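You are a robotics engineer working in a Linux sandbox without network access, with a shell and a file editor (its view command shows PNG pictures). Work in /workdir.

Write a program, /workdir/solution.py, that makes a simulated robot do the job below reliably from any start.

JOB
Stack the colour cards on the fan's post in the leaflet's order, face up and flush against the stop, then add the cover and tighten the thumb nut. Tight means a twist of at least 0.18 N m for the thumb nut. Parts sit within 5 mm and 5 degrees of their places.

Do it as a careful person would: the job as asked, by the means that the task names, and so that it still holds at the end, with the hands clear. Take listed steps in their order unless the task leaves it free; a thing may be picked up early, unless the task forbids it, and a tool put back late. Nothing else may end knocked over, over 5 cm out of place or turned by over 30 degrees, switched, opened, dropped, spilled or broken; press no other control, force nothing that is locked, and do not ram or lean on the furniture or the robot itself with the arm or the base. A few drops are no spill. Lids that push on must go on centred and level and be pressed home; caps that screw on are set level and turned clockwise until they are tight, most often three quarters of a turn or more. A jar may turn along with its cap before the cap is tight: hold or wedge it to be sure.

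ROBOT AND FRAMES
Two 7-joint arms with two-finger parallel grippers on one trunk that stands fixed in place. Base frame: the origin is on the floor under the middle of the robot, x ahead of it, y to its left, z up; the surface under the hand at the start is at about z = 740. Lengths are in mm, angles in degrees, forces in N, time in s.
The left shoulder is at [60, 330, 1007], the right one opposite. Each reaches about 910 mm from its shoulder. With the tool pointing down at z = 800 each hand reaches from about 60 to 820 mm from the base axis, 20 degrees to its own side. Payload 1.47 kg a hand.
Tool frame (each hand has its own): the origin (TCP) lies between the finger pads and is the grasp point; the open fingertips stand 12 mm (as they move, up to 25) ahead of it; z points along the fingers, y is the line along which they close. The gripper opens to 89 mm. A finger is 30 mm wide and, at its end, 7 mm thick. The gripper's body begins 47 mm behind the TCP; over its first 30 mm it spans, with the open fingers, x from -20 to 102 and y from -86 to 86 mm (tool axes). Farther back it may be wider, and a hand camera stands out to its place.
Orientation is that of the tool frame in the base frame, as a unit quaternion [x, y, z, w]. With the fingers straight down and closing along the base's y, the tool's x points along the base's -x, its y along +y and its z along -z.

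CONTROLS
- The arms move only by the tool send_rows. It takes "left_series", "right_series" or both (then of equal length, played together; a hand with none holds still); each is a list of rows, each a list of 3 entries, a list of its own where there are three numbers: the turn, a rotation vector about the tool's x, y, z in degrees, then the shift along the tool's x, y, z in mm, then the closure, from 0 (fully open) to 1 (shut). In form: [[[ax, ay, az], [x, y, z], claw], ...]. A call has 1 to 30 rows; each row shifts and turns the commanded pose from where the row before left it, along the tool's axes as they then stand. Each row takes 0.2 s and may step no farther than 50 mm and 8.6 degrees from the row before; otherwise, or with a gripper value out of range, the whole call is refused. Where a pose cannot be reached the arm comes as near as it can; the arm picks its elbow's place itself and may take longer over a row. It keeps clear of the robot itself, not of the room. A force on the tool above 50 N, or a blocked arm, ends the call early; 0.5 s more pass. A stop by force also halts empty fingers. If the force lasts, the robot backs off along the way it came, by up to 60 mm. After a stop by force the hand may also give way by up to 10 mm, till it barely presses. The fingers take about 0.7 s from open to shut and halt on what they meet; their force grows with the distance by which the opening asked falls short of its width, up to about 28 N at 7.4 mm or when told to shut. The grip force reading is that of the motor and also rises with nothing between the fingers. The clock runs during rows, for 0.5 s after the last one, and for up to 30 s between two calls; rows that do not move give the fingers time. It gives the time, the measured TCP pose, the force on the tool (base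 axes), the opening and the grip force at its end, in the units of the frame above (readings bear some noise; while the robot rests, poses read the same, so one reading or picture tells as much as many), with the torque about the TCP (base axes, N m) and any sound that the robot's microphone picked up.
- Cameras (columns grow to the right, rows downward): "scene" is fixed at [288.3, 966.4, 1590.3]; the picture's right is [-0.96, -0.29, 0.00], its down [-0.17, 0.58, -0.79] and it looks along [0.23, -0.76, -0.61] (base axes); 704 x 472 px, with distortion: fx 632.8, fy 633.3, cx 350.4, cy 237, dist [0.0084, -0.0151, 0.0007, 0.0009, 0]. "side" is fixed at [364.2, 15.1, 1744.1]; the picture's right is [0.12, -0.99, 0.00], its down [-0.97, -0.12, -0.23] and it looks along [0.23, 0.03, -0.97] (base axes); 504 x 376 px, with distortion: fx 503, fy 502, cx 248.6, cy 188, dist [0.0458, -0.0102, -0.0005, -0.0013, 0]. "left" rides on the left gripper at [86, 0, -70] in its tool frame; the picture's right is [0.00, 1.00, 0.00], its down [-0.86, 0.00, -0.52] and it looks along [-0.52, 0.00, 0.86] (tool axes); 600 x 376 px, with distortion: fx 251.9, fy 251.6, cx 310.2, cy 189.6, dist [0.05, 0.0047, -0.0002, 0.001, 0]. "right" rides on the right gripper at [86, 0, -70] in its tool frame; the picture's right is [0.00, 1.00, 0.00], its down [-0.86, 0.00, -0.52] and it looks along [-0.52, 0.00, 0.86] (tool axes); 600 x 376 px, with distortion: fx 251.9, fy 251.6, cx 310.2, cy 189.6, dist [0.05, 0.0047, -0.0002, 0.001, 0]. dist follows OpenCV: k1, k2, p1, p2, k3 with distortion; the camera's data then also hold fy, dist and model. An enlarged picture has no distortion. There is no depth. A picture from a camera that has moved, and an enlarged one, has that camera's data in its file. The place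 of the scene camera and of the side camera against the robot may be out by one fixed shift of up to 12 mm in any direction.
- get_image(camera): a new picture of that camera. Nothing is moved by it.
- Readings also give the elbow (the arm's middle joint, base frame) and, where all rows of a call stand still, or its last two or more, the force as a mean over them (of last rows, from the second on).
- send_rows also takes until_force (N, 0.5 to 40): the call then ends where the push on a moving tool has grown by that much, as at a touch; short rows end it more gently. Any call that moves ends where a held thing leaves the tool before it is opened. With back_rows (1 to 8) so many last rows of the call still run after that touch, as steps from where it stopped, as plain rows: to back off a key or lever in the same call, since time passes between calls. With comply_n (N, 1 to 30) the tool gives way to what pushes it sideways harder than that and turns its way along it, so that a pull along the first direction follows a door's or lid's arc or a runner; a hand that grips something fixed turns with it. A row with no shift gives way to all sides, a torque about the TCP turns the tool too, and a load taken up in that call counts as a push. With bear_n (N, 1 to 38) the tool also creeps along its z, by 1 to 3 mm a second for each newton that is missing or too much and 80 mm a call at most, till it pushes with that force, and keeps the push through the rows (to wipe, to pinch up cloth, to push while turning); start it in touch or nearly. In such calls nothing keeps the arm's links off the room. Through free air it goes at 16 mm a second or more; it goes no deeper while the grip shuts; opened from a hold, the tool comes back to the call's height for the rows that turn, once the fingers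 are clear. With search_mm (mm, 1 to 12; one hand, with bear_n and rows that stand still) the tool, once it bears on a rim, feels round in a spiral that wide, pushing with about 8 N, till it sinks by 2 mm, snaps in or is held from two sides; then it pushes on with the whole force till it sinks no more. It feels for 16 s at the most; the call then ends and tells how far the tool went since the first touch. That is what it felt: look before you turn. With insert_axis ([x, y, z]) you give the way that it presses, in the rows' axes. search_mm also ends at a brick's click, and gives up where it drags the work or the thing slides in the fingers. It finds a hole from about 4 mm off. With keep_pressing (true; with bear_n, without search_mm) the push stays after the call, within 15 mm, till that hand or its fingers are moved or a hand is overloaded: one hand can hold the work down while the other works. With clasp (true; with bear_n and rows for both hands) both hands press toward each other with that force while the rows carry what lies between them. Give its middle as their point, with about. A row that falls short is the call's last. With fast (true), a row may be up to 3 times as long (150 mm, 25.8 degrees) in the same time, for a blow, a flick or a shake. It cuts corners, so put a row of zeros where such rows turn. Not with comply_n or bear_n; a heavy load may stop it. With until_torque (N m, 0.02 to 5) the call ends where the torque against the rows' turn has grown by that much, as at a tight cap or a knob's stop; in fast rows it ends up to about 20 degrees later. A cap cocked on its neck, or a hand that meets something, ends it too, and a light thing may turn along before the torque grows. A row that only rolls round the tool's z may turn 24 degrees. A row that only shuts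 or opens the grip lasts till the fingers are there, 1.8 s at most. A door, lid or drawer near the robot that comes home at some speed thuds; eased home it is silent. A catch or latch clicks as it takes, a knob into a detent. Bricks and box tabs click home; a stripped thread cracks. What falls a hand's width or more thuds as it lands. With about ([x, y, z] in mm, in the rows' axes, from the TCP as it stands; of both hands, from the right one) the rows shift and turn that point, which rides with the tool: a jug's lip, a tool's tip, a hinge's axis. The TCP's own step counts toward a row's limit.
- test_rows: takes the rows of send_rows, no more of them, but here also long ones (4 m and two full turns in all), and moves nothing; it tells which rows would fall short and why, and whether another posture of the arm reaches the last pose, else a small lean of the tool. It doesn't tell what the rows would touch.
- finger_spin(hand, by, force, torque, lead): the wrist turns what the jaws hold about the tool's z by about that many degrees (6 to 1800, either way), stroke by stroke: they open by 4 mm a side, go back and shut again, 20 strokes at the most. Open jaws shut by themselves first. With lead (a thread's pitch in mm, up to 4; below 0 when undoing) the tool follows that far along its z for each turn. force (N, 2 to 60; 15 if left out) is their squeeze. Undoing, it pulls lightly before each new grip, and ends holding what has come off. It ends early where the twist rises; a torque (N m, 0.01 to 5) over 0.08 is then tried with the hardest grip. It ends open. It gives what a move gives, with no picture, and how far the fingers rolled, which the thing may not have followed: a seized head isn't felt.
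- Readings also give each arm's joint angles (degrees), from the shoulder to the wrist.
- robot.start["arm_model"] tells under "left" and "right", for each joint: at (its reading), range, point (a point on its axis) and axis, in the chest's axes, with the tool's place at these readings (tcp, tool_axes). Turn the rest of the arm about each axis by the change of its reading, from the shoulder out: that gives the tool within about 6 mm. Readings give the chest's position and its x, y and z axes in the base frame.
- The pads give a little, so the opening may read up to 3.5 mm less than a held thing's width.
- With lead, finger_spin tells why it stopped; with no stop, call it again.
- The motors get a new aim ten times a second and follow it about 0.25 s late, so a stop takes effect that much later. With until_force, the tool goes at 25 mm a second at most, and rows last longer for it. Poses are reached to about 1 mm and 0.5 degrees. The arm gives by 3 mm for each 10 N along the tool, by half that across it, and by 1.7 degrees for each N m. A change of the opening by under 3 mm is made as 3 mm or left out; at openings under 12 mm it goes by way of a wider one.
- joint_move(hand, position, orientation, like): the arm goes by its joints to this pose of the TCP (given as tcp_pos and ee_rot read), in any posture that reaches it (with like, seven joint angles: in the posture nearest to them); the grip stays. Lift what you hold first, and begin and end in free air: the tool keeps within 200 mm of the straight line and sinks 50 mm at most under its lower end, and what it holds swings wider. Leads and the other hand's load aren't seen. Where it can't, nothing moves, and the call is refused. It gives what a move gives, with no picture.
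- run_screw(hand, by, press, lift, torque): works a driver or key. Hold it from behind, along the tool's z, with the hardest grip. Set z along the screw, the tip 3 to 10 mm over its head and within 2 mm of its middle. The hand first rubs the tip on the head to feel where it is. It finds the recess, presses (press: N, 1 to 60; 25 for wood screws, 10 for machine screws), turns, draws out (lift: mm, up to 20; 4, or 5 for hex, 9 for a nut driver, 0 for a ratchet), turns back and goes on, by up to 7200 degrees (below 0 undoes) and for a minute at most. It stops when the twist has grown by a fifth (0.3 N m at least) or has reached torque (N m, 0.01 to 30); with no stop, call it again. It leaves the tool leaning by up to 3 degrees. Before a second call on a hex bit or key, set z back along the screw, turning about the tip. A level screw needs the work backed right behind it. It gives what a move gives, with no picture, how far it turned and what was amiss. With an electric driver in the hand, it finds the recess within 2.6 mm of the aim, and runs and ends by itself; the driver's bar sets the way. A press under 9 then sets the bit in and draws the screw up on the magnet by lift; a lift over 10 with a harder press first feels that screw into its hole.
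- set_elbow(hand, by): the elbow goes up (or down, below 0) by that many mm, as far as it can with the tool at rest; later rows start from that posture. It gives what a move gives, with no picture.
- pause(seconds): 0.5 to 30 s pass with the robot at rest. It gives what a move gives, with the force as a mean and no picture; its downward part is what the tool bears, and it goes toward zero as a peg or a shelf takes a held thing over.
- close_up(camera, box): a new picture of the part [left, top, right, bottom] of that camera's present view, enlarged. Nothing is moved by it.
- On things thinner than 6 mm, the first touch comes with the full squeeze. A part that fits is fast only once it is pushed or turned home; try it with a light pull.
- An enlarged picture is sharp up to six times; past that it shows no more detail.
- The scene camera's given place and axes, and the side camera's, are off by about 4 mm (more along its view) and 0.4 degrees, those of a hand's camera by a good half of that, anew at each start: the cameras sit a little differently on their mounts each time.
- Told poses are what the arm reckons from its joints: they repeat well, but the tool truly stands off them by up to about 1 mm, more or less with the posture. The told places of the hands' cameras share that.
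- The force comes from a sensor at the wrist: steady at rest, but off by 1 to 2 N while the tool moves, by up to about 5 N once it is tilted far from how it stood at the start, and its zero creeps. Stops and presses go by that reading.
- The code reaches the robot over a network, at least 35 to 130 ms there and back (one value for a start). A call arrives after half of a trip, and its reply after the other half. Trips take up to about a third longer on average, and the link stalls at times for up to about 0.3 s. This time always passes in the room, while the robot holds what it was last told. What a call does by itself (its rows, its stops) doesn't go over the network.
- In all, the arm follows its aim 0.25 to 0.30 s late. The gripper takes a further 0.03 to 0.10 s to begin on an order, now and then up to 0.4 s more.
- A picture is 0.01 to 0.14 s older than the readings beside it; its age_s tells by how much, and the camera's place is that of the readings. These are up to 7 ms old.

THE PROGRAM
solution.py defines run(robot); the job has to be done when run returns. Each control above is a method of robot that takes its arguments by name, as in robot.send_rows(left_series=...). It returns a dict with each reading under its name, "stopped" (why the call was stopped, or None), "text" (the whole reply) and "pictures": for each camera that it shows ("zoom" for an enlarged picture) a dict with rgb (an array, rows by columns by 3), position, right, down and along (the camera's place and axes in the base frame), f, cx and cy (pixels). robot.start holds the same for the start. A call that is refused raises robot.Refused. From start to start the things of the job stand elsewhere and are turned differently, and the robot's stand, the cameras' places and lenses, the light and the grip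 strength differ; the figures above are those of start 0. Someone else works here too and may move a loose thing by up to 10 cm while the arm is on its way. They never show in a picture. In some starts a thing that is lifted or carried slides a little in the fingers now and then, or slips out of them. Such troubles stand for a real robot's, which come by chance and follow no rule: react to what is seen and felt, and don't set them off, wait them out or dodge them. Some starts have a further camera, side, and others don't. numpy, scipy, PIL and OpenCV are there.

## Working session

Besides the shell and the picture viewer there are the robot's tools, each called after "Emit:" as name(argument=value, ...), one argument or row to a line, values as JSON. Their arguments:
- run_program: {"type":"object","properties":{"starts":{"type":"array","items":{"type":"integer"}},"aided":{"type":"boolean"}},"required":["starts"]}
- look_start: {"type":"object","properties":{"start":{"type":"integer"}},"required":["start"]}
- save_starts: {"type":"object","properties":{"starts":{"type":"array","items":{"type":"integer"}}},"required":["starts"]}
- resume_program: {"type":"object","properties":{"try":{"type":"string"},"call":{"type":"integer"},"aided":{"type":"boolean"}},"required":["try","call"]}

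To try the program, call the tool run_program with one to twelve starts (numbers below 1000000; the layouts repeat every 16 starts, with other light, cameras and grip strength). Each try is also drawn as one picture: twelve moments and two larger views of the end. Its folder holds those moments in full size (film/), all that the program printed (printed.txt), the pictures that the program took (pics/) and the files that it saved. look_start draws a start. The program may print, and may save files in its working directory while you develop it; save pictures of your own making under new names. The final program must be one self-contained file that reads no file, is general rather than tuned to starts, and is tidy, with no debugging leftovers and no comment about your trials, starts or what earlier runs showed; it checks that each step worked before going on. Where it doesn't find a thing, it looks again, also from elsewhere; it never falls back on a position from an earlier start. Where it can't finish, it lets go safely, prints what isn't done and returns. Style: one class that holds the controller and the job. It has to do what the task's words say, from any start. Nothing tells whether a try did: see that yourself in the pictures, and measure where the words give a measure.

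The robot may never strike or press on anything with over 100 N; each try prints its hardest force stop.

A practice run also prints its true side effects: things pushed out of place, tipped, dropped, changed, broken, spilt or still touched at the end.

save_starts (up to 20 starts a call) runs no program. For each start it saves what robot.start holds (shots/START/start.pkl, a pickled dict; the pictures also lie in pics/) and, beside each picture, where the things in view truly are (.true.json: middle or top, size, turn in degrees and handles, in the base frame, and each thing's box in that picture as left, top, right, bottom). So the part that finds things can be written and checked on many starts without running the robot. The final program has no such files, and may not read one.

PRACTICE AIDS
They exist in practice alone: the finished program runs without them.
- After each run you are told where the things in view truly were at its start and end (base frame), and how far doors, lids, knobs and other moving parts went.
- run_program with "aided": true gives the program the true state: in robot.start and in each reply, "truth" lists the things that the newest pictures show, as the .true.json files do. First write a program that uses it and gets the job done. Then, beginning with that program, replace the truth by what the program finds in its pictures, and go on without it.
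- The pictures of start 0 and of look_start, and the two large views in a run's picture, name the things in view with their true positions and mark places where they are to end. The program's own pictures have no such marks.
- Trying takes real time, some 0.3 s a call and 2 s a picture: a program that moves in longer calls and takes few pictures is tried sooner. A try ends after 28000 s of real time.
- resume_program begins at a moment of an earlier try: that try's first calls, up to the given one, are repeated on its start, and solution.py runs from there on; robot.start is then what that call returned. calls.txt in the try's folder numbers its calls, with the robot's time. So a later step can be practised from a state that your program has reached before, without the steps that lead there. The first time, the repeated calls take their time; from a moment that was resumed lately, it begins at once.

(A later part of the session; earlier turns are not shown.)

```bash
cd /workdir && cat src/a_geom.py src/b_shapes.py src/c_vision.py
```

```text
import itertools

import cv2
import numpy as np
from scipy.optimize import linear_sum_assignment
from scipy.spatial.transform import Rotation

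UP = np.array([0.0, 0.0, 1.0])
SIDES = {"left": 1.0, "right": -1.0}
TABLE = 740.0
FULL_OPENING = 88.7
EASY_SPAN = 638.0
CARD_COUNT = 9
STOP_GAP = 1.5
TWIST = 0.25
NUDGES = ((0, 0), (0, 0), (1.4, 0), (-1.4, 0), (0, 1.4), (0, -1.4), (0, 0), (0, 0))


# Geometry. A pose is a 4 x 4 matrix; lengths are in mm and angles in degrees.

def frame(shift=(0, 0, 0), turn=(0, 0, 0)):
    pose = np.eye(4)
    pose[:3, :3] = Rotation.from_rotvec(np.array(turn, float), degrees=True).as_matrix()
    pose[:3, 3] = shift
    return pose


def turn_of(pose):
    return Rotation.from_matrix(pose[:3, :3]).as_rotvec(degrees=True)


def inverse(pose):
    return np.linalg.inv(pose)


def apply(pose, points):
    return np.asarray(points, float) @ pose[:3, :3].T + pose[:3, 3]


def wrap(angle):
    return (angle + 180.0) % 360.0 - 180.0


def heading(pose):
    return np.degrees(np.arctan2(pose[1, 0], pose[0, 0]))


def tilt(pose):
    return np.degrees(np.arccos(np.clip(pose[2, 2], -1.0, 1.0)))


def apart(one, other):
    return np.linalg.norm(one[:3, 3] - other[:3, 3])


def level(pose):
    return frame(pose[:3, 3], UP * heading(pose))


def raised(pose, by):
    return frame(UP * by) @ pose


def tool(position, yaw, lean=0.0):
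    """A hand pointing down, its x along yaw; a positive lean points the fingers that way too."""
    return frame(position, UP * yaw) @ frame(turn=(0, -lean, 0)) @ frame(turn=(180, 0, 0))


def tip_reach(opening):
    """How far the fingertips stand ahead of the TCP."""
    return np.interp(opening, [24, 38, 46, 56, 70, 88.7], [24.8, 24.4, 23.5, 21.8, 18.5, 12.0])


def finger_points(opening):
    """For each finger, points in the tool frame that fill it."""
    tip = tip_reach(opening)
    slices = [(tip, 8), (0, 14), (-20, 26), (-47, 42)]
    return [np.array([(x, side * (opening / 2 + out), z) for z, thick in slices
                      for x in np.arange(-15, 16, 5) for out in np.linspace(0, thick, 4)])
            for side in (1, -1)]


def project(picture, points):
    """The pixels at which base-frame points appear; far outside for points behind the camera."""
    axes = np.array([picture["right"], picture["down"], picture["along"]])
    seen = (np.asarray(points, float) - picture["position"]) @ axes.T
    depth = np.maximum(seen[..., 2], 1e-3)
    x, y = seen[..., 0] / depth, seen[..., 1] / depth
    k1, k2, p1, p2, k3 = picture.get("dist", np.zeros(5))
    x, y = np.clip(x, -4, 4), np.clip(y, -4, 4)
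    r2 = np.minimum(x * x + y * y, 2.5)
    gain = 1 + r2 * (k1 + r2 * (k2 + r2 * k3))
    u = x * gain + 2 * p1 * x * y + p2 * (r2 + 2 * x * x)
    v = y * gain + 2 * p2 * x * y + p1 * (r2 + 2 * y * y)
    return np.stack([picture["cx"] + picture["f"] * u,
                     picture["cy"] + picture.get("fy", picture["f"]) * v], -1)


def in_view(picture, pixels, margin=2):
    """Which pixels lie inside the picture and clear of the fingers."""
    rows, columns = picture["rgb"].shape[:2]
    inside = ((pixels >= margin) & (pixels <= [columns - 1 - margin, rows - 1 - margin])).all(-1)
    if "fingers" in picture:
        whole = np.where(inside[..., None], pixels, 0).astype(int)
        inside &= picture["fingers"][whole[..., 1], whole[..., 0]] == 0
    return inside


def sample(picture, pixels):
    """The slightly smoothed colours at a table of pixels."""
    if "smooth" not in picture:
        picture["smooth"] = cv2.GaussianBlur(picture["rgb"].astype(np.float32), (0, 0), 0.6)
    return cv2.remap(picture["smooth"], pixels.astype(np.float32), None, cv2.INTER_LINEAR,
                     borderMode=cv2.BORDER_REPLICATE)


def grid(xs, ys, z=0.0):
    x, y = np.meshgrid(xs, ys)
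    return np.stack([x, y, np.full(x.shape, z)], -1)


# The things' shapes. Each function takes the camera's place in the thing's own frame and gives
# the edges that show from there, as rows of: point, direction, number of the feature, and the
# depth of a wall under the edge, whose foot may show more clearly than the edge itself.

def line(start, end, feature=0, step=4.0):
    start, end = np.array(start, float), np.array(end, float)
    length = np.linalg.norm(end - start)
    count = max(2, round(length / step))
    points = start + np.outer((np.arange(count) + 0.5) / count, end - start)
    return np.c_[points, np.tile((end - start) / length, (count, 1)), np.tile((feature, 0), (count, 1))]


def arc(radius, z, count, feature=0, start=0.0, end=360.0):
    angle = np.radians(start + (end - start) * (np.arange(count) + 0.5) / count)
    cos, sin, way = np.cos(angle), np.sin(angle), np.sign(end - start)
    return np.c_[radius * cos, radius * sin, np.full(count, z), -way * sin, way * cos,
                 np.tile((0, feature, 0), (count, 1))]


def polygon(corners, z, feature=0, step=4.0):
    ends = zip(corners, corners[1:] + corners[:1])
    return np.vstack([line((*a, z), (*b, z), feature, step) for a, b in ends])


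def facing(edges, eye):
    """Which walls under these edges face the camera; the material lies left of an edge."""
    return np.einsum("ij,ij->i", np.cross(edges[:, 3:6], UP), eye - edges[:, :3]) > 0


def slab(rim, depth, eye):
    return np.c_[rim[:, :7], depth * facing(rim, eye)]


POST_HEIGHT = 46.0
STOP_THICKNESS = 7.0
CARD_RIM = np.vstack([
    line((-136, -20, 2), (0, -20, 2)), line((0, 20, 2), (-136, 20, 2)),
    arc(19.9, 2, 24, 1, -90, 90), line((-140, 16, 2), (-140, -16, 2), 2, 3.0)])
HOLE_RIM = arc(3.45, 2, 24, 3)
PLATE_RIM = polygon([(-144, -28), (24, -28), (24, 28), (-144, 28)], 0)


def card_edges(eye):
    """A card; the origin is the middle of its hole and x points to its round end."""
    return np.vstack([slab(CARD_RIM, 4.0, eye), HOLE_RIM])


def flanks(radius, low, high, eye, feature, step):
    """The two straight edges of an upright cylinder; none when it is seen from above."""
    away = np.hypot(eye[0], eye[1])
    if away < 0.25 * abs(eye[2] - high) or away < 2 * radius:
        return np.zeros((0, 8))
    angles = np.arctan2(eye[1], eye[0]) + np.array([-1, 1]) * np.arccos(radius / away)
    return np.vstack([line((x, y, low), (x, y, high), feature, step)
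                      for x, y in radius * np.c_[np.cos(angles), np.sin(angles)]])


def post_edges(eye):
    """The top of the post; the origin is where it stands on the fan's back."""
    return np.vstack([arc(2.97, POST_HEIGHT - 1.5, 24), flanks(2.97, 38, POST_HEIGHT - 2, eye, 0, 1.0),
                      arc(2.0, POST_HEIGHT, 20, 1)])


def fan_edges(eye):
    post = post_edges(eye)
    post[:, 6] = 1
    return np.vstack([slab(PLATE_RIM, 6.0, eye), post])


NUT_RIMS = arc(12.8, 5.5, 40), arc(12.8, -5.5, 40), arc(8.0, -8.5, 32, 2)
NUT_HOLES = arc(3.6, 5.5, 20, 1), arc(3.6, -8.5, 20, 1)
NUT_PLAN = np.vstack([arc(12.8, 0, 36), arc(3.6, 0, 8)])


def nut_edges(eye):
    """The thumb nut; the origin is the middle of its knurled head, and the collar is below it."""
    top, bottom, collar = NUT_RIMS
    collar = np.vstack([collar[facing(collar, eye) | (eye[2] < -8.5)], flanks(8, -8.5, -5.5, eye, 2, 1.0)])
    if eye[2] > -5.5:
        past = collar[:, :3] + (eye - collar[:, :3]) * (-5.5 - collar[:, 2:3]) / (eye[2] - collar[:, 2:3])
        collar = collar[np.hypot(past[:, 0], past[:, 1]) > 13.2]
    parts = [top[facing(top, eye) | (eye[2] > 5.5)], bottom[facing(bottom, eye) | (eye[2] < -5.5)],
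             flanks(12.8, -5, 5, eye, 0, 2.0), collar]
    if abs(eye[2]) > 0.3 * np.linalg.norm(eye):
        parts.append(NUT_HOLES[int(eye[2] < 0)])
    return np.vstack(parts)


# The leaflet is an A3 sheet that leans back on the table; its steps fill a grid of five columns.
SHEET_LEAN = 60.0
STEP_LEFT, STEP_WIDTH, STEP_TOPS = -200.0, 80.4, (267.5, 181.5)
SHEET_RIM = np.vstack([
    polygon([(-210, 0), (210, 0), (210, 297), (-210, 297)], 0, 0, 8.0),
    polygon([(47.6, 20.2), (194, 20.2), (194, 69.4), (47.6, 69.4)], 0, 1)])


def sheet_edges(eye):
    return SHEET_RIM


# Finding shapes in pictures.

def contrast(change, colour):
    """A colour change relative to the colour, counting hue above brightness to discount shadows."""
    relative = change / (colour + 20.0)
    return relative - 0.6 * relative.mean(-1, keepdims=True)


def trace(picture, edges, pose, reach):
    """Seeks the picture's edge within reach (mm) across each edge of a shape."""
    kept, walls = np.arange(len(edges)), np.flatnonzero(edges[:, 7])
    edges = np.vstack([edges, edges[walls] - np.outer(edges[walls, 7], np.eye(8)[2])])
    points = apply(pose, edges[:, :3])
    pixels = project(picture, points)
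    along = project(picture, apply(pose, edges[:, :3] + 0.2 * edges[:, 3:6])) - pixels
    along /= np.linalg.norm(along, axis=1, keepdims=True) + 1e-9
    across = along[:, ::-1] * [1, -1]
    scale = picture["f"] / np.maximum((points - picture["position"]) @ picture["along"], 1.0)
    unit = max(0.5, np.median(scale) / 12)
    half = max(3, round(min(reach * np.median(scale) / unit, 40)))
    offsets = np.arange(-half - 4, half + 5) * unit
    lines = pixels[:, None] + offsets[:, None] * across[:, None]
    profile = sum(sample(picture, lines + 2 * unit * k * along[:, None]) for k in (-1, 0, 1)) / 3
    change = profile[:, 4:] - profile[:, :-4]
    strength = np.linalg.norm(contrast(change, (profile[:, 4:] + profile[:, :-4]) / 2), axis=-1)
    size = np.linalg.norm(change, axis=-1)
    peak = (size[:, 2:-2] >= size[:, 1:-3]) & (size[:, 2:-2] >= size[:, 3:-1])
    nearness = np.exp(-(np.arange(-half, half + 1) / half) ** 2)
    merit = peak * np.minimum(strength[:, 2:-2], 0.35) * nearness
    best = merit.argmax(1) + 2
    row = np.arange(len(edges))
    before, at, after = (size[row, best + k] for k in (-1, 0, 1))
    fine = np.clip(0.5 * (after - before) / np.maximum(2 * at - before - after, 1e-6), -1, 1)
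    found = pixels + ((best + fine - half - 2) * unit)[:, None] * across
    weight = np.clip(strength[row, best] / 0.04 - 0.5, 0, 1) * peak[row, best - 2]
    feet = np.arange(len(kept), len(edges))
    kept[walls] = np.where(merit[feet].max(1) > merit[walls].max(1), feet, walls)
    seen = kept[in_view(picture, pixels[kept], 4)]
    noise = np.hypot(0.5, 0.2 * scale)
    return {"points": edges[seen, :3], "feature": edges[seen, 6], "found": found[seen],
            "across": across[seen] / noise[seen, None], "weight": weight[seen],
            "slack": (reach * scale / noise)[seen]}


def misfit(pictures, traces, pose):
    return np.concatenate([
        np.einsum("ij,ij->i", project(p, apply(pose, t["points"])) - t["found"], t["across"])
        for p, t in zip(pictures, traces)])


def fit(pictures, shape, guess, spread, reaches, change=np.zeros(6)):
    """Lays a shape on the pictures' edges. spread is the guess's doubt along and about its axes.

    Gives the pose, the share of each feature that lies on an edge and the share in view."""
    spread = np.array(spread, float)

    def moved(by):
        return guess @ frame(by[:3], by[3:])

    for reach in reaches:
        pose = moved(change)
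        shapes = [shape(apply(inverse(pose), p["position"])) for p in pictures]
        traces = [trace(p, edges, pose, reach) for p, edges in zip(pictures, shapes)]
        weight, slack, feature = (np.concatenate([t[key] for t in traces])
                                  for key in ("weight", "slack", "feature"))
        error = misfit(pictures, traces, pose)
        slopes = np.stack([(misfit(pictures, traces, moved(change + step)) - error) / 0.01
                           for step in np.eye(6) * 0.01], 1)
        step = np.zeros(6)
        for share in (0.6, 0.4, 0.25, 0.15, 0.15):
            trust = weight / (1 + ((error + slopes @ step) / np.maximum(share * slack, 1)) ** 2) ** 2
            normal = 0.2 * (slopes.T * trust)
            step = np.linalg.solve(normal @ slopes + np.diag(spread ** -2.0),
                                   -normal @ error - change / spread ** 2)
        change = change + step
    hit = weight * (np.abs(error + slopes @ step) < 1.5)
    support = np.array([hit[feature == k].sum() / max(4, (feature == k).sum()) for k in range(4)])
    share = len(hit) / sum(map(len, shapes))
    score = hit.sum() / max(len(hit), 1) * share ** 0.3 - 0.004 * np.sum((change / spread) ** 2)
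    return {"pose": moved(change), "support": support, "in view": share, "score": score}


def best_fit(pictures, shape, guess, spread, tries=12, reaches=(4, 2.5, 1.5, 1)):
    """The best of several fits begun at scattered poses."""
    scatter = np.random.default_rng(0).normal(size=(tries, 6)) * spread * 0.7
    scatter[0] = 0
    return max((fit(pictures, shape, guess, spread, reaches, start) for start in scatter),
               key=lambda result: result["score"])


def plan_view(picture, plane, xs, ys):
    """The picture as it lies on a plane, and where on it the camera sees."""
    pixels = project(picture, apply(plane, grid(xs, ys)))
    return sample(picture, pixels), in_view(picture, pixels)


def edge_field(colours, seen):
    """Edge directions as complex numbers of twice the angle, of length 1 at a clear edge."""
    colours = cv2.GaussianBlur(colours, (0, 0), 0.6)
    dx, dy = (contrast(cv2.Sobel(colours, cv2.CV_32F, *order) / 4, colours)
              for order in ((1, 0), (0, 1)))
    field = ((dx + 1j * dy) ** 2).sum(-1)
    inner = cv2.erode(seen.astype(np.uint8), np.ones((5, 5), np.uint8))
    return inner * field / (np.abs(field) + 0.06 ** 2)


def match(picture, plane, xs, ys, rim, angles, count):
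    """The poses on a plane at which a flat shape best lies on edges, as (score, pose)."""
    field = edge_field(*plan_view(picture, plane, xs, ys))
    parts = [cv2.GaussianBlur(part.astype(np.float32), (0, 0), 0.8)
             for part in (field.real, field.imag)]
    step = xs[1] - xs[0]
    middle = (rim[:, :3].max(0) + rim[:, :3].min(0)) / 2
    half = int(np.linalg.norm(rim[:, :3] - middle, axis=1).max() / step) + 2
    scores = []
    for angle in angles:
        turned = frame(turn=UP * angle)
        cells = np.round(apply(turned, rim[:, :3] - middle)[:, :2] / step).astype(int) + half
        twice = -(apply(turned, rim[:, 3:6]) @ [1, 1j, 0]) ** 2 / len(rim)
        score = 0
        for part, values in zip(parts, (twice.real, twice.imag)):
            kernel = np.zeros((2 * half + 1, 2 * half + 1), np.float32)
            np.add.at(kernel, (cells[:, 1], cells[:, 0]), values)
            score = score + cv2.filter2D(part, -1, kernel, borderType=cv2.BORDER_CONSTANT)
        scores.append(score)
    best, which = np.max(scores, 0), np.argmax(scores, 0)
    found = []
    for _ in range(count):
        row, column = np.unravel_index(best.argmax(), best.shape)
        pose = frame((xs[column], ys[row], 0), UP * angles[which[row, column]])
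        found.append((best[row, column], plane @ pose @ frame(-middle)))
        cv2.circle(best, (int(column), int(row)), int(24 / step), -1.0, -1)
    return found
```

```bash
cd /workdir && cat src/d_colour.py src/f_arms.py
```

```text
# Colours, and the leaflet.

def colours_at(picture, pose, points):
    """The colours at points of a thing, or None where the picture doesn't show them all."""
    pixels = project(picture, apply(pose, points))
    return sample(picture, pixels).reshape(-1, 3) if in_view(picture, pixels).all() else None


def shade(colours, whites):
    """A colour against a white in the same light: two hue terms and a lesser one for lightness."""
    bright = whites[whites.sum(1) >= np.percentile(whites.sum(1), 70)]
    ratio = np.median(colours, 0) / np.median(bright, 0)
    red, green, blue = ratio / ratio.sum()
    return np.array([(red - green) / 1.41, (red + green - 2 * blue) / 2.45, 0.25 * ratio.mean()])


def card_shade(picture, pose):
    """A card's colour, taken beside its white label."""
    along = np.arange(-128, -100, 2.0)
    colours = colours_at(picture, pose, grid(along, [-16, -14.5, 14.5, 16], 2))
    whites = colours_at(picture, pose, grid(along, np.arange(-7, 8, 1.0), 2))
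    return None if colours is None or whites is None else shade(colours, whites)


def step_shade(picture, sheet, step):
    """The colour of the card that a step of the leaflet adds; steps count from 0."""
    corner = sheet @ frame((STEP_LEFT + STEP_WIDTH * (step % 5), STEP_TOPS[step // 5], 0))
    card = corner @ frame((26, -36.5, 0), UP * -12.5)
    colours = colours_at(picture, card, grid(np.arange(0, 22.0), [-1.5, 0, 1.5]))
    whites = colours_at(picture, corner, grid(np.arange(20, 46, 2.0), np.arange(-24, -14, 2.0)))
    return None if colours is None or whites is None else shade(colours, whites)


def find_sheet(picture, near):
    """Seeks the leaflet behind a point on the table."""
    xs, ys = np.arange(-480, 480, 4.0), np.arange(-20, 320, 4.0)
    found = [match(picture, frame(near + [ahead, 0, 0], UP * (yaw - 90)) @ frame(turn=(SHEET_LEAN, 0, 0)),
                   xs, ys, SHEET_RIM, [0], 1)[0]
             for ahead in range(60, 420, 18) for yaw in range(-24, 25, 6)]
    found.sort(key=lambda pair: -pair[0])
    return max((best_fit([picture], sheet_edges, guess, (8, 8, 12, 2, 3, 1), 6, (10, 6, 3, 2))
                for _, guess in found[:4]), key=lambda result: result["score"])


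def pair_up(wanted, offered):
    """For each wanted colour the offered one, and how much worse the next best pairing is."""
    cost = ((np.array(wanted)[:, None] - np.array(offered)[None]) ** 2).sum(-1)
    rows, columns = linear_sum_assignment(cost)
    rivals = []
    for row, column in zip(rows, columns):
        barred = cost.copy()
        barred[row, column] = 9.0
        rivals.append(barred[linear_sum_assignment(barred)].sum())
    return columns, min(rivals) - cost[rows, columns].sum()


def brass_spots(picture, plane, xs, ys, count):
    """Places on a plane where something the size of the nut is yellower than all around it."""
    colours, seen = plan_view(picture, plane, xs, ys)
    yellow = np.log((colours[..., 1] + 12) / (colours[..., 2] + 12))
    step = xs[1] - xs[0]
    middle = cv2.GaussianBlur(yellow, (0, 0), 4.5 / step)
    around = [np.roll(middle, np.round(27 / step * point[:2]).astype(int), (0, 1))
              for point in arc(1, 0, 12)]
    score = (middle - np.sort(around, 0)[-3]) * seen
    found = []
    for _ in range(count):
        row, column = np.unravel_index(score.argmax(), score.shape)
        found.append((score[row, column], apply(plane, (xs[column], ys[row], 0))))
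        cv2.circle(score, (int(column), int(row)), int(24 / step), -1.0, -1)
    return found


def fit_nut(pictures, place, doubt):
    """The nut near a place, whichever way it lies."""
    turns = [(0, 0), (180, 0)] + list(itertools.product((30, 60, 90, 120, 150), range(0, 360, 40)))
    guesses = []
    for picture in pictures:
        rough = [best_fit([picture], nut_edges, frame(place, UP * yaw) @ frame(turn=(lean, 0, 0)),
                          (doubt, doubt, doubt, 12, 12, 0.1), 3 if lean % 180 else 10, (5, 3, 2, 1.2))
                 for lean, yaw in turns]
        rough.sort(key=lambda result: -result["score"])
        guesses += [result["pose"] @ frame(turn=(flip, 0, 0)) for result in rough[:4] for flip in (0, 180)]
    return max((best_fit(pictures, nut_edges, guess, (3, 3, 3, 8, 8, 0.1), 4, (3, 2, 1, 0.6))
                for guess in guesses), key=lambda result: result["score"])


def table_around(place, half=330.0):
    """The columns and rows of a plan view round a place."""
    return tuple(np.arange(middle - half, middle + half, 2.0) for middle in place[:2])


def is_card(result):
    sides, round_end, _, hole = result["support"]
    return (result["score"] > 0.75 and result["in view"] > 0.6
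            and sides > 0.7 and round_end > 0.6 and hole > 0.35)


def middle_of(card):
    return card @ frame((-60, 0, 0))


def fit_card(picture, guess, doubt, slant=3.0):
    """A card near a guess, taken as level unless a slant fits clearly better."""
    flat = best_fit([picture], card_edges, level(guess), (doubt, doubt, doubt, 0.3, 0.3, 2), 8)
    if flat["score"] > 0.9 or not slant:
        return flat
    free = best_fit([picture], card_edges, guess, (doubt, doubt, doubt, slant, slant, 3),
                    int(4 * slant), (6, 4, 2.5, 1.5, 1))
    return free if free["score"] > flat["score"] + 0.04 else flat


def cards_in(picture, place, heights, slant=3.0, half=330.0):
    """The poses of the cards that lie at about these heights."""
    rim = np.vstack([CARD_RIM, HOLE_RIM[::2]])
    guesses = [guess for z in heights for _, guess in match(
        picture, frame(UP * z), *table_around(place, half), rim, np.arange(0, 360, 4), 12)]
    results = sorted((fit_card(picture, guess, 6, slant) for guess in guesses),
                     key=lambda result: -result["score"])
    poses = []
    for result in filter(is_card, results):
        if all(apart(middle_of(result["pose"]), middle_of(pose)) > 18 for pose in poses):
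            poses.append(result["pose"])
    return poses


def fans_in(picture, place, height):
    """Fits of the fan's back at the places where it may lie."""
    plates = match(picture, frame(UP * height), *table_around(place), PLATE_RIM, np.arange(0, 180, 4), 5)
    other_end = frame((-120, 0, 0), UP * 180)
    return [best_fit([picture], fan_edges, plate @ end, (4, 4, 6, 0.3, 0.3, 2), 8)
            for _, plate in plates for end in (np.eye(4), other_end)]


def nuts_in(picture, place, height):
    """Places at which the nut may lie, the likeliest first."""
    area = frame(UP * height), *table_around(place, 260)
    rings = [pose[:3, 3] for _, pose in match(picture, *area, NUT_PLAN, [0], 4)]
    spots = [spot for _, spot in brass_spots(picture, *area, 4)]
    places = []
    for spot in itertools.chain(*zip(rings, spots)):
        if all(np.linalg.norm(spot - other) > 15 for other in places):
            places.append(spot)
    return places


class FanBuilder:
    """Drives the two arms and puts the colour fan together."""

    def __init__(self, robot):
        self.robot = robot
        self.start = self.state = robot.start
        self.aim = {hand: self.pose(hand) for hand in SIDES}
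        self.start_pose = dict(self.aim)
        self.readings = dict.fromkeys(SIDES, 1)
        self.claw = dict.fromkeys(SIDES, 0.0)
        self.mount = {hand: np.zeros(3) for hand in SIDES}
        self.parked = set()
        self.fan = self.sheet = self.nut = self.taken_at = None
        self.height_felt = False
        self.cards = []
        self.stacked = 0

    # The arms.

    def pose(self, hand):
        turn = Rotation.from_quat(self.state[hand + "_ee_rot"]).as_rotvec(degrees=True)
        return frame(self.state[hand + "_tcp_pos"], turn)

    def opening(self, hand):
        return self.state[hand + "_opening"]

    def shoulder(self, hand):
        return np.add(self.start["chest position"], (60.0, 330.0 * SIDES[hand], 0.0))

    def bearing(self, hand, pose):
        x, y, _ = pose[:3, 3] - self.shoulder(hand)
        return np.degrees(np.arctan2(y, x))

    def span(self, hand, pose):
        """How far the arm has to stretch for a pose."""
        wrist = apply(pose, (0, 0, -246.6)) - self.shoulder(hand)
        along = wrist @ pose[:3, 2]
        return np.hypot(np.linalg.norm(wrist - along * pose[:3, 2]) - 76.0, along)

    def strain(self, hand, poses):
        """A cost for poses near the end of reach, of the wrist's roll or far across the body."""
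        span = max(self.span(hand, pose) for pose in poses)
        roll = max(abs(wrap(heading(pose) - self.bearing(hand, pose))) for pose in poses)
        across = max(-SIDES[hand] * pose[1, 3] for pose in poses)
        return (10 * max(0, span - EASY_SPAN) + span / 100 + 10 * max(0, roll - 162)
                + max(0, across - 120) / 2)

    def note(self, hand, reply):
        """Takes in a reply. Rows start from the commanded pose, which readings only scatter about."""
        self.state, aim = reply, self.aim[hand]
        pose = self.pose(hand)
        while not reply["stopped"] and apart(pose, aim) > 1.5:
            before, self.state = pose, self.robot.pause(seconds=0.5)
            if apart(before, pose := self.pose(hand)) < 0.3:
                break
        arrived = not reply["stopped"] and apart(pose, aim) < 4
        self.readings[hand] = min(self.readings[hand] + 1, 4) if arrived else 0
        change = inverse(aim) @ pose
        share = 1 / max(self.readings[hand], 1)
        self.aim[hand] = aim @ frame(share * change[:3, 3], share * turn_of(change))
        return arrived

    def path(self, hand, goal, step):
        """Poses along the straight way to a goal, rolling the wrist the way it has room."""
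        start = self.aim[hand]
        yaw = wrap(heading(goal) - heading(start))
        if abs(yaw) > 20:
            roll = self.state[hand + "_joint angles"][6]
            swing = wrap(self.bearing(hand, goal) - self.bearing(hand, start))
            yaw = min(yaw, yaw - 360, yaw + 360, key=lambda a: abs(roll + SIDES[hand] * (a - swing)))
        rest = turn_of(frame(turn=-UP * yaw) @ goal @ inverse(start))
        count = int(max(apart(goal, start) / step, (abs(yaw) + np.linalg.norm(rest)) / 8.3)) + 1
        poses = []
        for share in np.arange(1, count + 1) / count:
            pose = frame(turn=UP * yaw * share) @ frame(turn=rest * share) @ start
            pose[:3, 3] = start[:3, 3] + share * (goal[:3, 3] - start[:3, 3])
            poses.append(pose)
        return poses

    def play(self, hand, poses, **options):
        """Sends poses as rows; tells whether the hand got to the last one."""
        for first in range(0, len(poses), 30):
            rows = []
            for pose in poses[first:first + 30]:
                change = inverse(self.aim[hand]) @ pose
                rows.append([turn_of(change).tolist(), change[:3, 3].tolist(), self.claw[hand]])
                self.aim[hand] = pose
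            if not self.note(hand, self.robot.send_rows(**{hand + "_series": rows}, **options)):
                return False
        return True

    def move(self, hand, goal, step=40.0, **options):
        return self.play(hand, self.path(hand, goal, step), **options)

    def settle(self, hand, goal):
        """Moves to a goal and trims what is left over sideways."""
        aim = goal
        for _ in range(4):
            if not self.move(hand, aim, 15.0):
                return False
            error = self.pose(hand)[:3, 3] - goal[:3, 3]
            if np.hypot(error[0], error[1]) < 0.4:
                break
            aim = frame(-0.3 * error) @ goal
        return True

    def travel_height(self):
        """The TCP's height at which the fingers and what they hold pass over the fan."""
        return TABLE + 250 if self.fan is None else self.fan[2, 3] + POST_HEIGHT + 46

    def lifted(self, pose, extra=0.0):
        return raised(pose, max(0.0, self.travel_height() + extra - pose[2, 3]))

    def rise(self, hand, extra=0.0):
        aim = self.aim[hand]
        goal = self.lifted(aim, extra)
        return apart(goal, aim) < 2 or self.move(hand, goal, 25.0)

    def travel(self, hand, goal):
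        """Goes up, across and down to a goal, with the other arm out of the way."""
        for other in set(SIDES) - self.parked - {hand}:
            self.park(other)
        self.parked.discard(hand)
        over = self.lifted(goal)
        return (self.rise(hand) and self.move(hand, over)
                and (apart(over, goal) < 0.01 or self.move(hand, goal, 25.0)))

    def park(self, hand):
        """Takes a hand out to its own side, and the arm back to an easy posture."""
        middle = 0.0 if self.fan is None else np.clip(apply(self.fan, (-60, 0, 0))[1], -120, 120)
        goal = tool((430, middle + 380 * SIDES[hand], TABLE + 220), 90)
        self.rise(hand)
        self.move(hand, goal)
        bearing = self.bearing(hand, goal)
        like = [-SIDES[hand] * bearing, -10, 0, 125, 0, 65, SIDES[hand] * (90 - bearing)]
        try:
            reply = self.robot.joint_move(
                hand=hand, position=goal[:3, 3].tolist(), like=[float(angle) for angle in like],
                orientation=Rotation.from_matrix(goal[:3, :3]).as_quat().tolist())
            self.aim[hand] = goal
            self.note(hand, reply)
        except self.robot.Refused:
            pass
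        self.parked.add(hand)

    def jaws(self, hand, opening, wait=True):
        """Sets the opening: at once, or along with the next move."""
        self.claw[hand] = float(np.clip(1 - opening / FULL_OPENING, 0, 1))
        if wait:
            self.play(hand, [self.aim[hand]])

    def holds(self, hand, width):
        asked = (1 - self.claw[hand]) * FULL_OPENING
        return asked < width - 5 and width - 4.5 < self.opening(hand) < width + 3

    # The cameras.

    def look(self, camera, place=None, radius=0.0):
        """A new picture, enlarged round a place if one is given."""
        if place is None:
            picture = dict(self.robot.get_image(camera=camera)["pictures"][camera])
        else:
            reply = self.robot.close_up(camera=camera, box=self.box(camera, place, radius))
            picture = dict(reply["pictures"]["zoom"])
        if camera in SIDES:
            pose = self.pose(camera)
            picture["position"] = picture["position"] + pose[:3, :3] @ self.mount[camera]
            picture["fingers"] = np.zeros(picture["rgb"].shape[:2], np.uint8)
            for points in finger_points(self.opening(camera)):
                pixels = np.round(project(picture, apply(pose, points))).astype(np.int32)
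                cv2.fillConvexPoly(picture["fingers"], cv2.convexHull(pixels), 1)
        return picture

    def box(self, camera, place, radius):
        """The part of a camera's present view that shows a ball round a place."""
        first = self.start["pictures"][camera]
        if camera in SIDES:
            place = apply(self.start_pose[camera] @ inverse(self.pose(camera)),
                          place) - self.start_pose[camera][:3, :3] @ self.mount[camera]
        size = np.array(first["rgb"].shape[1::-1])
        pixels = project(first, place + radius * np.array([first["down"], -first["down"]]))
        half = size * np.clip(np.linalg.norm(pixels[0] - pixels[1]) / size[1], 1 / 6, 1) / 2
        middle = np.clip(pixels.mean(0), half, size - half)
        return [int(edge) for edge in np.r_[middle - half, middle + half]]

    def views(self, place, shifts, hands=tuple(SIDES)):
        """Looks down on a place, shifted this way and that, then again from other sides."""
        for yaw, height in ((90, 250), (-90, 250), (0, 210), (150, 290)):
            for shift in shifts:
                middle = np.add(place[:2], shift)
                goal = tool((min(middle[0], 640), np.clip(middle[1], -430, 430), TABLE + height), yaw)
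                hand = min(hands, key=lambda side: self.strain(side, [goal]))
                if self.strain(hand, [goal]) < 100:
                    self.jaws(hand, FULL_OPENING, wait=False)
                    self.travel(hand, goal)
                    yield hand, self.look(hand), middle

    def before_leaflet(self, point):
        """Whether a point lies clear of the leaflet, so that a hand may go there."""
        if self.sheet is None:
            return True
        x, _, z = apply(inverse(self.sheet), point)
        return z > 8 or abs(x) > 240
```

```bash
cd /workdir && cat src/g_job.py | head -330
```

```text
    # Getting to know the table.

    def find_fan(self, hands=tuple(SIDES)):
        """Tries the place that the pictures agree on best, until a close look bears one out."""
        def agreement(pose):
            return sum(result["score"] - 0.55 for result in seen if apart(result["pose"], pose) < 20)

        place = np.array([520, 0, TABLE + 21]) if self.fan is None else self.fan[:3, 3]
        seen = [result for camera in ("right", "left", "scene") if self.fan is None
                for result in fans_in(self.look(camera), place, place[2])]
        views = self.views(place, ((0, 0), (0, 180), (0, -180)), hands)
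        while True:
            poses = [result["pose"] for result in seen if self.before_leaflet(result["pose"][:3, 3])]
            best = max(poses, key=agreement, default=None)
            if best is not None and agreement(best) > 0.33:
                seen = [result for result in seen if apart(result["pose"], best) >= 20]
                self.fan = frame((*best[:2, 3], place[2]), UP * heading(best))
                if self.measure_fan(hands, 8):
                    return
            elif view := next(views, None):
                seen += fans_in(view[1], view[2], place[2])
            else:
                raise RuntimeError("the fan's back was not found")

    def measure_fan(self, hands, doubt):
        """Brings the fan's pose up to date from close above it; False if it is not there."""
        hand = min(hands, key=lambda side: self.strain(side, [self.over(side, self.fan)]))
        self.jaws(hand, FULL_OPENING, wait=False)
        self.travel(hand, self.over(hand, self.fan))
        spread = (doubt, doubt, 0.01 if self.height_felt else 5, 0.1, 0.1, 1.5)
        result = best_fit([self.look(hand)], fan_edges, self.fan, spread, 8 * doubt)
        found = result["score"] > 0.62 and min(result["support"][:2]) > 0.45
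        if found:
            self.fan = level(result["pose"])
        return found

    def sight_post(self, hand):
        """Brings the post's place up to date from an enlarged picture; False if it is not there."""
        zoom = self.look(hand, apply(self.fan, UP * POST_HEIGHT), 14)
        result = best_fit([zoom], post_edges, self.fan, (2, 2, 0.6, 0.01, 0.01, 0.01), 24,
                          (2, 1, 0.6, 0.4))
        if result["support"][0] > 0.55 and result["score"] > 0.55 and result["in view"] > 0.7:
            self.fan[:2, 3] = result["pose"][:2, 3]
            return True
        self.find_fan([other for other in SIDES if other != hand])
        return False

    def over(self, hand, pose):
        """The hand's pose for a good look at a card or at the fan, leaning if it is far."""
        options = [self.lifted(level(pose) @ tool((-45, 0, 0), 0, lean) @ frame((0, 0, -60)), 15)
                   for lean in (0, 10, 20, 30)]
        return min(options, key=lambda option: self.strain(hand, [option]) + option[2, 2] * 20)

    def leaflet_views(self):
        centre = apply(self.fan, (-60, 0, 0))
        for back, aside, height, lean in ((0, 0, 280, -45), (-40, 0, 280, -45), (30, 70, 300, -40),
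                                          (-20, -70, 260, -52), (60, 0, 330, -35)):
            place = centre[:2] - [20, 0] if self.sheet is None else apply(self.sheet, (0, 0, 220))[:2]
            goal = tool((min(place[0], centre[0]) - back, place[1] + aside, TABLE + height), 180, lean)
            hand = "left" if goal[1, 3] < 0 else "right"
            self.jaws(hand, FULL_OPENING, wait=False)
            self.travel(hand, goal)
            yield self.look(hand)
        yield self.look("scene")

    def read_leaflet(self):
        """The colours that the leaflet's steps add, the cover last; the first step is the back."""
        shades = [[] for _ in range(CARD_COUNT)]
        foot = np.r_[apply(self.fan, (-60, 0, 0))[:2], TABLE + 3]
        for picture in self.leaflet_views():
            result = find_sheet(picture, foot)
            if result["score"] < 0.6 or result["support"][1] < 0.5:
                continue
            self.sheet = result["pose"]
            for step, seen in enumerate(shades, 1):
                shade = step_shade(picture, self.sheet, step)
                if shade is not None:
                    seen.append(shade)
            if min(map(len, shades)) >= 2:
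                break
        if not all(shades):
            raise RuntimeError("the leaflet could not be read")
        return [np.median(seen, 0) for seen in shades]

    def find_cards(self, wanted):
        """Finds all the cards and puts them in the order of the wanted colours."""
        cards = []
        centre = apply(self.fan, (-60, 0, 0))
        for _, picture, middle in self.views(centre, ((0, -210), (40, 0), (0, 230))):
            cards = [card for card in cards if not self.gone(picture, card)]
            for pose in cards_in(picture, middle, [self.fan[2, 3] + 2]):
                shade = card_shade(picture, pose)
                if shade is None or not self.before_leaflet(pose[:3, 3]):
                    continue
                card = next((card for card in cards
                             if apart(middle_of(card["pose"]), middle_of(pose)) < 25), None)
                if card is None:
                    cards.append(card := {"shades": []})
                card["shades"].append(shade)
                card.update(pose=pose, shade=np.median(card["shades"], 0))
            if len(cards) >= CARD_COUNT:
                order, margin = pair_up(wanted, [card["shade"] for card in cards])
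                if margin > 0.003:
                    self.cards = [cards[index] for index in order]
                    return
        raise RuntimeError("the cards that the leaflet shows were not all found")

    @staticmethod
    def gone(picture, card):
        result = fit_card(picture, card["pose"], 6)
        return result["in view"] > 0.9 and result["score"] < 0.5

    def calibrate(self, hand):
        """Learns where a hand's camera sits, by looking at a card from three sides and touching it."""
        def cost(card):
            pose = card["pose"] @ frame((-60, 0, 90))
            return self.span(hand, tool(pose[:3, 3], 0)) + 20 * tilt(pose) + pose[0, 3] / 2

        for card in sorted(self.cards, key=cost)[:4]:
            middle = card["pose"] @ frame((-52, 0, 0))
            places, turns = [], []
            self.jaws(hand, FULL_OPENING, wait=False)
            for yaw in (-90, 0, 90):
                self.travel(hand, self.lifted(tool(middle[:3, 3], yaw)))
                for pose in cards_in(self.look(hand), middle[:3, 3], [middle[2, 3]], 0, 120):
                    if apart(pose, card["pose"]) < 25:
                        places.append(apply(pose, (-52, 0, 2)))
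                        turns.append(self.pose(hand)[:2, :2])
            if len(places) < 3:
                continue
            slopes = np.vstack([np.c_[np.eye(2), -turn] for turn in turns])
            unknown, *_ = np.linalg.lstsq(slopes, np.ravel([place[:2] for place in places]), rcond=None)
            error = np.abs(slopes @ unknown - np.ravel([place[:2] for place in places])).max()
            seen = np.mean([place[2] for place in places])
            felt = self.feel(hand, np.r_[unknown[:2], seen], 90) if error < 1.5 else None
            if felt is not None:
                self.mount[hand] += [*unknown[2:], seen - felt]
                return
        raise RuntimeError(f"the {hand} hand's camera could not be matched to its fingers")

    def feel(self, hand, place, yaw):
        """The height at which the fingertips meet a surface near a place, felt twice alike."""
        self.jaws(hand, 20)
        tips = tool(place + UP * tip_reach(20), yaw)
        self.travel(hand, raised(tips, 14))
        heights = []
        for _ in range(4):
            if self.move(hand, raised(tips, -14), 1.5, until_force=3):
                break
            heights.append(self.pose(hand)[2, 3] - tip_reach(self.opening(hand)))
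            self.move(hand, raised(self.aim[hand], 5))
            if len(heights) > 1 and abs(heights[-1] - heights[-2]) < 0.8:
                self.rise(hand)
                return np.mean(heights[-2:]) - 0.6
        self.rise(hand)
        return None

    def clutter(self, pose, opening, but=None):
        """How much of the fingers at a pose would be inside the fan or a waiting card."""
        boxes = [(card["pose"], (-141, -21, -30), (21, 21, 2))
                 for card in self.cards[self.stacked:] if card is not but]
        boxes += [(self.fan, low, high) for low, high in (
            ((-150, -34, -30), (30, 34, 0)), ((-140, -20, 0), (20, 20, 4 * self.stacked)),
            ((-5, -5, 0), (5, 5, POST_HEIGHT + 2)), ((-143, 18, 0), (-105, 30, 42)))]
        points = apply(pose, np.vstack(finger_points(opening)))
        return sum(((local > low) & (local < high)).all(1).sum() for local, low, high in
                   ((apply(inverse(box), points), low, high) for box, low, high in boxes))

    # The cards.

    def seat(self):
        """Where the next card is to lie."""
        return self.fan @ frame(UP * (4 * self.stacked + 2))

    def seated(self, card):
        off = inverse(self.seat()) @ card["pose"]
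        return np.hypot(*off[:2, 3]) < 4 and abs(off[2, 3]) < 3 and tilt(off) < 3 and abs(heading(off)) < 20

    def spot_card(self, picture, place, card):
        """Seeks a card by its colour, wherever and however it has come to lie."""
        heights = self.fan[2, 3] + np.array([-12, 4, 4 * self.stacked + 6])
        for pose in cards_in(picture, place, heights, 10):
            shade = card_shade(picture, pose)
            if shade is not None and self.before_leaflet(pose[:3, 3]) and card is min(
                    self.cards, key=lambda other: np.linalg.norm(other["shade"] - shade)):
                card["pose"] = pose
                return True
        return False

    def find_card(self, card):
        shifts = ((0, 0), (0, 160), (0, -160), (-130, 0))
        place = apply(card["pose"], (-60, 0, 0))
        if not any(self.spot_card(picture, middle, card) for _, picture, middle in self.views(place, shifts)):
            raise RuntimeError("a card is not to be found face up")

    def sight_card(self, hand, card):
        """Looks whether a card still lies where it was, and brings its pose up to date."""
        picture = self.look(hand)
        result = fit_card(picture, card["pose"], 4)
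        if is_card(result) and apart(result["pose"], card["pose"]) < 12:
            card["pose"] = result["pose"]
            return True
        if not self.spot_card(picture, card["pose"][:3, 3], card):
            self.find_card(card)
        return False

    def choose_grip(self, card, tried):
        """The hand and its pose in the card's frame that suit both the card's place and the post."""
        options = []
        for hand, lean, back in itertools.product(SIDES, (0, 8, -8, 15, 22, 30), (52, 65, 40, 78)):
            tips = tool((-back, 0, -8.5 + 14 * np.sin(np.radians(abs(lean)))), 0, lean)
            grip = tips @ frame(-UP * tip_reach(40))
            poses = [self.lifted(card["pose"] @ grip), self.lifted(self.fan @ grip)]
            cost = (self.strain(hand, poses) + abs(lean) + 0.3 * abs(back - 52)
                    + 3 * self.clutter(raised(card["pose"] @ grip, 7.5), 47, card)
                    + 12 * tried.count(back) - 0.01 * SIDES[hand] * card["pose"][1, 3])
            options.append((cost, hand, back, grip))
        _, hand, back, grip = min(options, key=lambda option: option[0])
        return hand, back, grip

    def take_card(self, hand, card, grip):
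        """Grips a card by its long edges and lifts it; gives its pose in the hand, or None."""
        self.jaws(hand, 48)
        self.move(hand, card["pose"] @ grip, 4.0, until_force=4)
        self.jaws(hand, 28)
        held = inverse(self.pose(hand)) @ card["pose"]
        if apart(card["pose"], self.seat()) > 100:
            self.taken_at = self.pose(hand)
        if self.holds(hand, 40):
            self.rise(hand, 1.6 * tilt(card["pose"]))
        if self.holds(hand, 40):
            return held
        self.jaws(hand, 48)
        self.rise(hand)
        return None

    def card_in_hand(self, hand, held):
        """A held card's pose in the hand as it is now, or None if it is not there."""
        if not self.holds(hand, 40):
            return None
        picture, guess = self.look(hand), self.pose(hand) @ held
        for spread, tries in (((1, 0.5, 2.5, 1, 1.5, 0.4), 12), ((4, 1, 5, 5, 10, 1), 80)):
            result = best_fit([picture], card_edges, guess, spread, tries)
            if is_card(result) and result["score"] > 0.8:
                break
        return inverse(self.pose(hand)) @ result["pose"] if is_card(result) else held

    def beside_post(self, hand, held):
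        """Where to hold a card's hole, off the post, so that the camera sees the post past it."""
        camera = apply(inverse(self.start_pose[hand]), self.start["pictures"][hand]["position"])
        eye = apply(inverse(held), camera)
        back = 28 + (28 - eye[0]) * 24 / eye[2]
        return (-back, 0) if apply(held, (back, 0, -24))[0] < camera[0] else (0, 32)

    def thread(self, hand, held):
        """Puts a held card's hole over the post and lowers it; False if the card is lost."""
        def holding_at(height, shift):
            return self.fan @ frame((*shift, height + 2), UP * STOP_GAP) @ inverse(held)

        for shift in NUDGES:
            self.travel(hand, holding_at(POST_HEIGHT + 22, self.beside_post(hand, held)))
            if (held := self.card_in_hand(hand, held)) is None:
                return False
            if not self.sight_post(hand):
                continue
            self.move(hand, holding_at(POST_HEIGHT + 18, shift))
            self.settle(hand, holding_at(POST_HEIGHT + 5, shift))
            before, held = held, self.card_in_hand(hand, held)
            if held is None:
                return False
            if apart(before, held) > 0.5:
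                self.settle(hand, holding_at(POST_HEIGHT + 5, shift))
            tips = apply(inverse(held), [(x, 0, tip_reach(40)) for x in (-15, 15)])[:, 2].min()
            lowest = 4 * self.stacked + max(0.5, -tips - 0.5)
            if self.move(hand, holding_at(max(lowest, POST_HEIGHT - 7), shift), 2.0, until_force=5):
                self.move(hand, holding_at(lowest, (0, 0)), 5.0, until_force=5)
            if not self.holds(hand, 40):
                return False
            underside = apply(inverse(self.fan) @ self.pose(hand) @ held, (0, 0, -2))[2]
            if underside < max(lowest + 2, POST_HEIGHT - 5):
                return True
        raise RuntimeError("a card's hole would not go onto the post")

    def add_card(self, card):
        tried = []
        for _ in range(12):
            if self.seated(card):
                return
            hand, back, grip = self.choose_grip(card, tried)
            self.jaws(hand, 60, wait=False)
            self.travel(hand, self.lifted(card["pose"] @ grip, 1.6 * tilt(card["pose"])))
            if not self.sight_card(hand, card):
                continue
            self.move(hand, card["pose"] @ raised(grip, 24), 25.0)
            if not self.sight_card(hand, card):
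                continue
            tried.append(back)
            held = self.take_card(hand, card, grip)
            if held is None:
                continue
            if self.thread(hand, held):
                self.jaws(hand, 50)
                card["pose"] = self.seat() @ frame(turn=UP * STOP_GAP)
                self.rise(hand)
                self.sight_card(hand, card)
            else:
                card["pose"] = level(self.pose(hand) @ held)
                self.jaws(hand, 50)
                self.find_card(card)
        raise RuntimeError("a card could not be brought onto the post")

    def stack_cards(self):
        for card in self.cards:
            self.add_card(card)
            self.stacked += 1
            if abs(wrap(heading(card["pose"]) - heading(self.fan))) > 4.5:
                self.square_stack()

    def pinch(self, along, middle, opening):
        """Shuts the fingers across the stack; gives the opening at which they came to rest."""
        goal = self.fan @ tool((along, middle, 1.5 + tip_reach(opening + 6)), 0)
        hand = min(SIDES, key=lambda side: self.strain(side, [self.lifted(goal)]))
        self.jaws(hand, 80, wait=False)
        self.travel(hand, raised(goal, 60))
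        self.move(hand, goal, 5.0, until_force=5)
        self.jaws(hand, opening)
        width = self.opening(hand)
        self.jaws(hand, 62)
        self.rise(hand)
        return width
```

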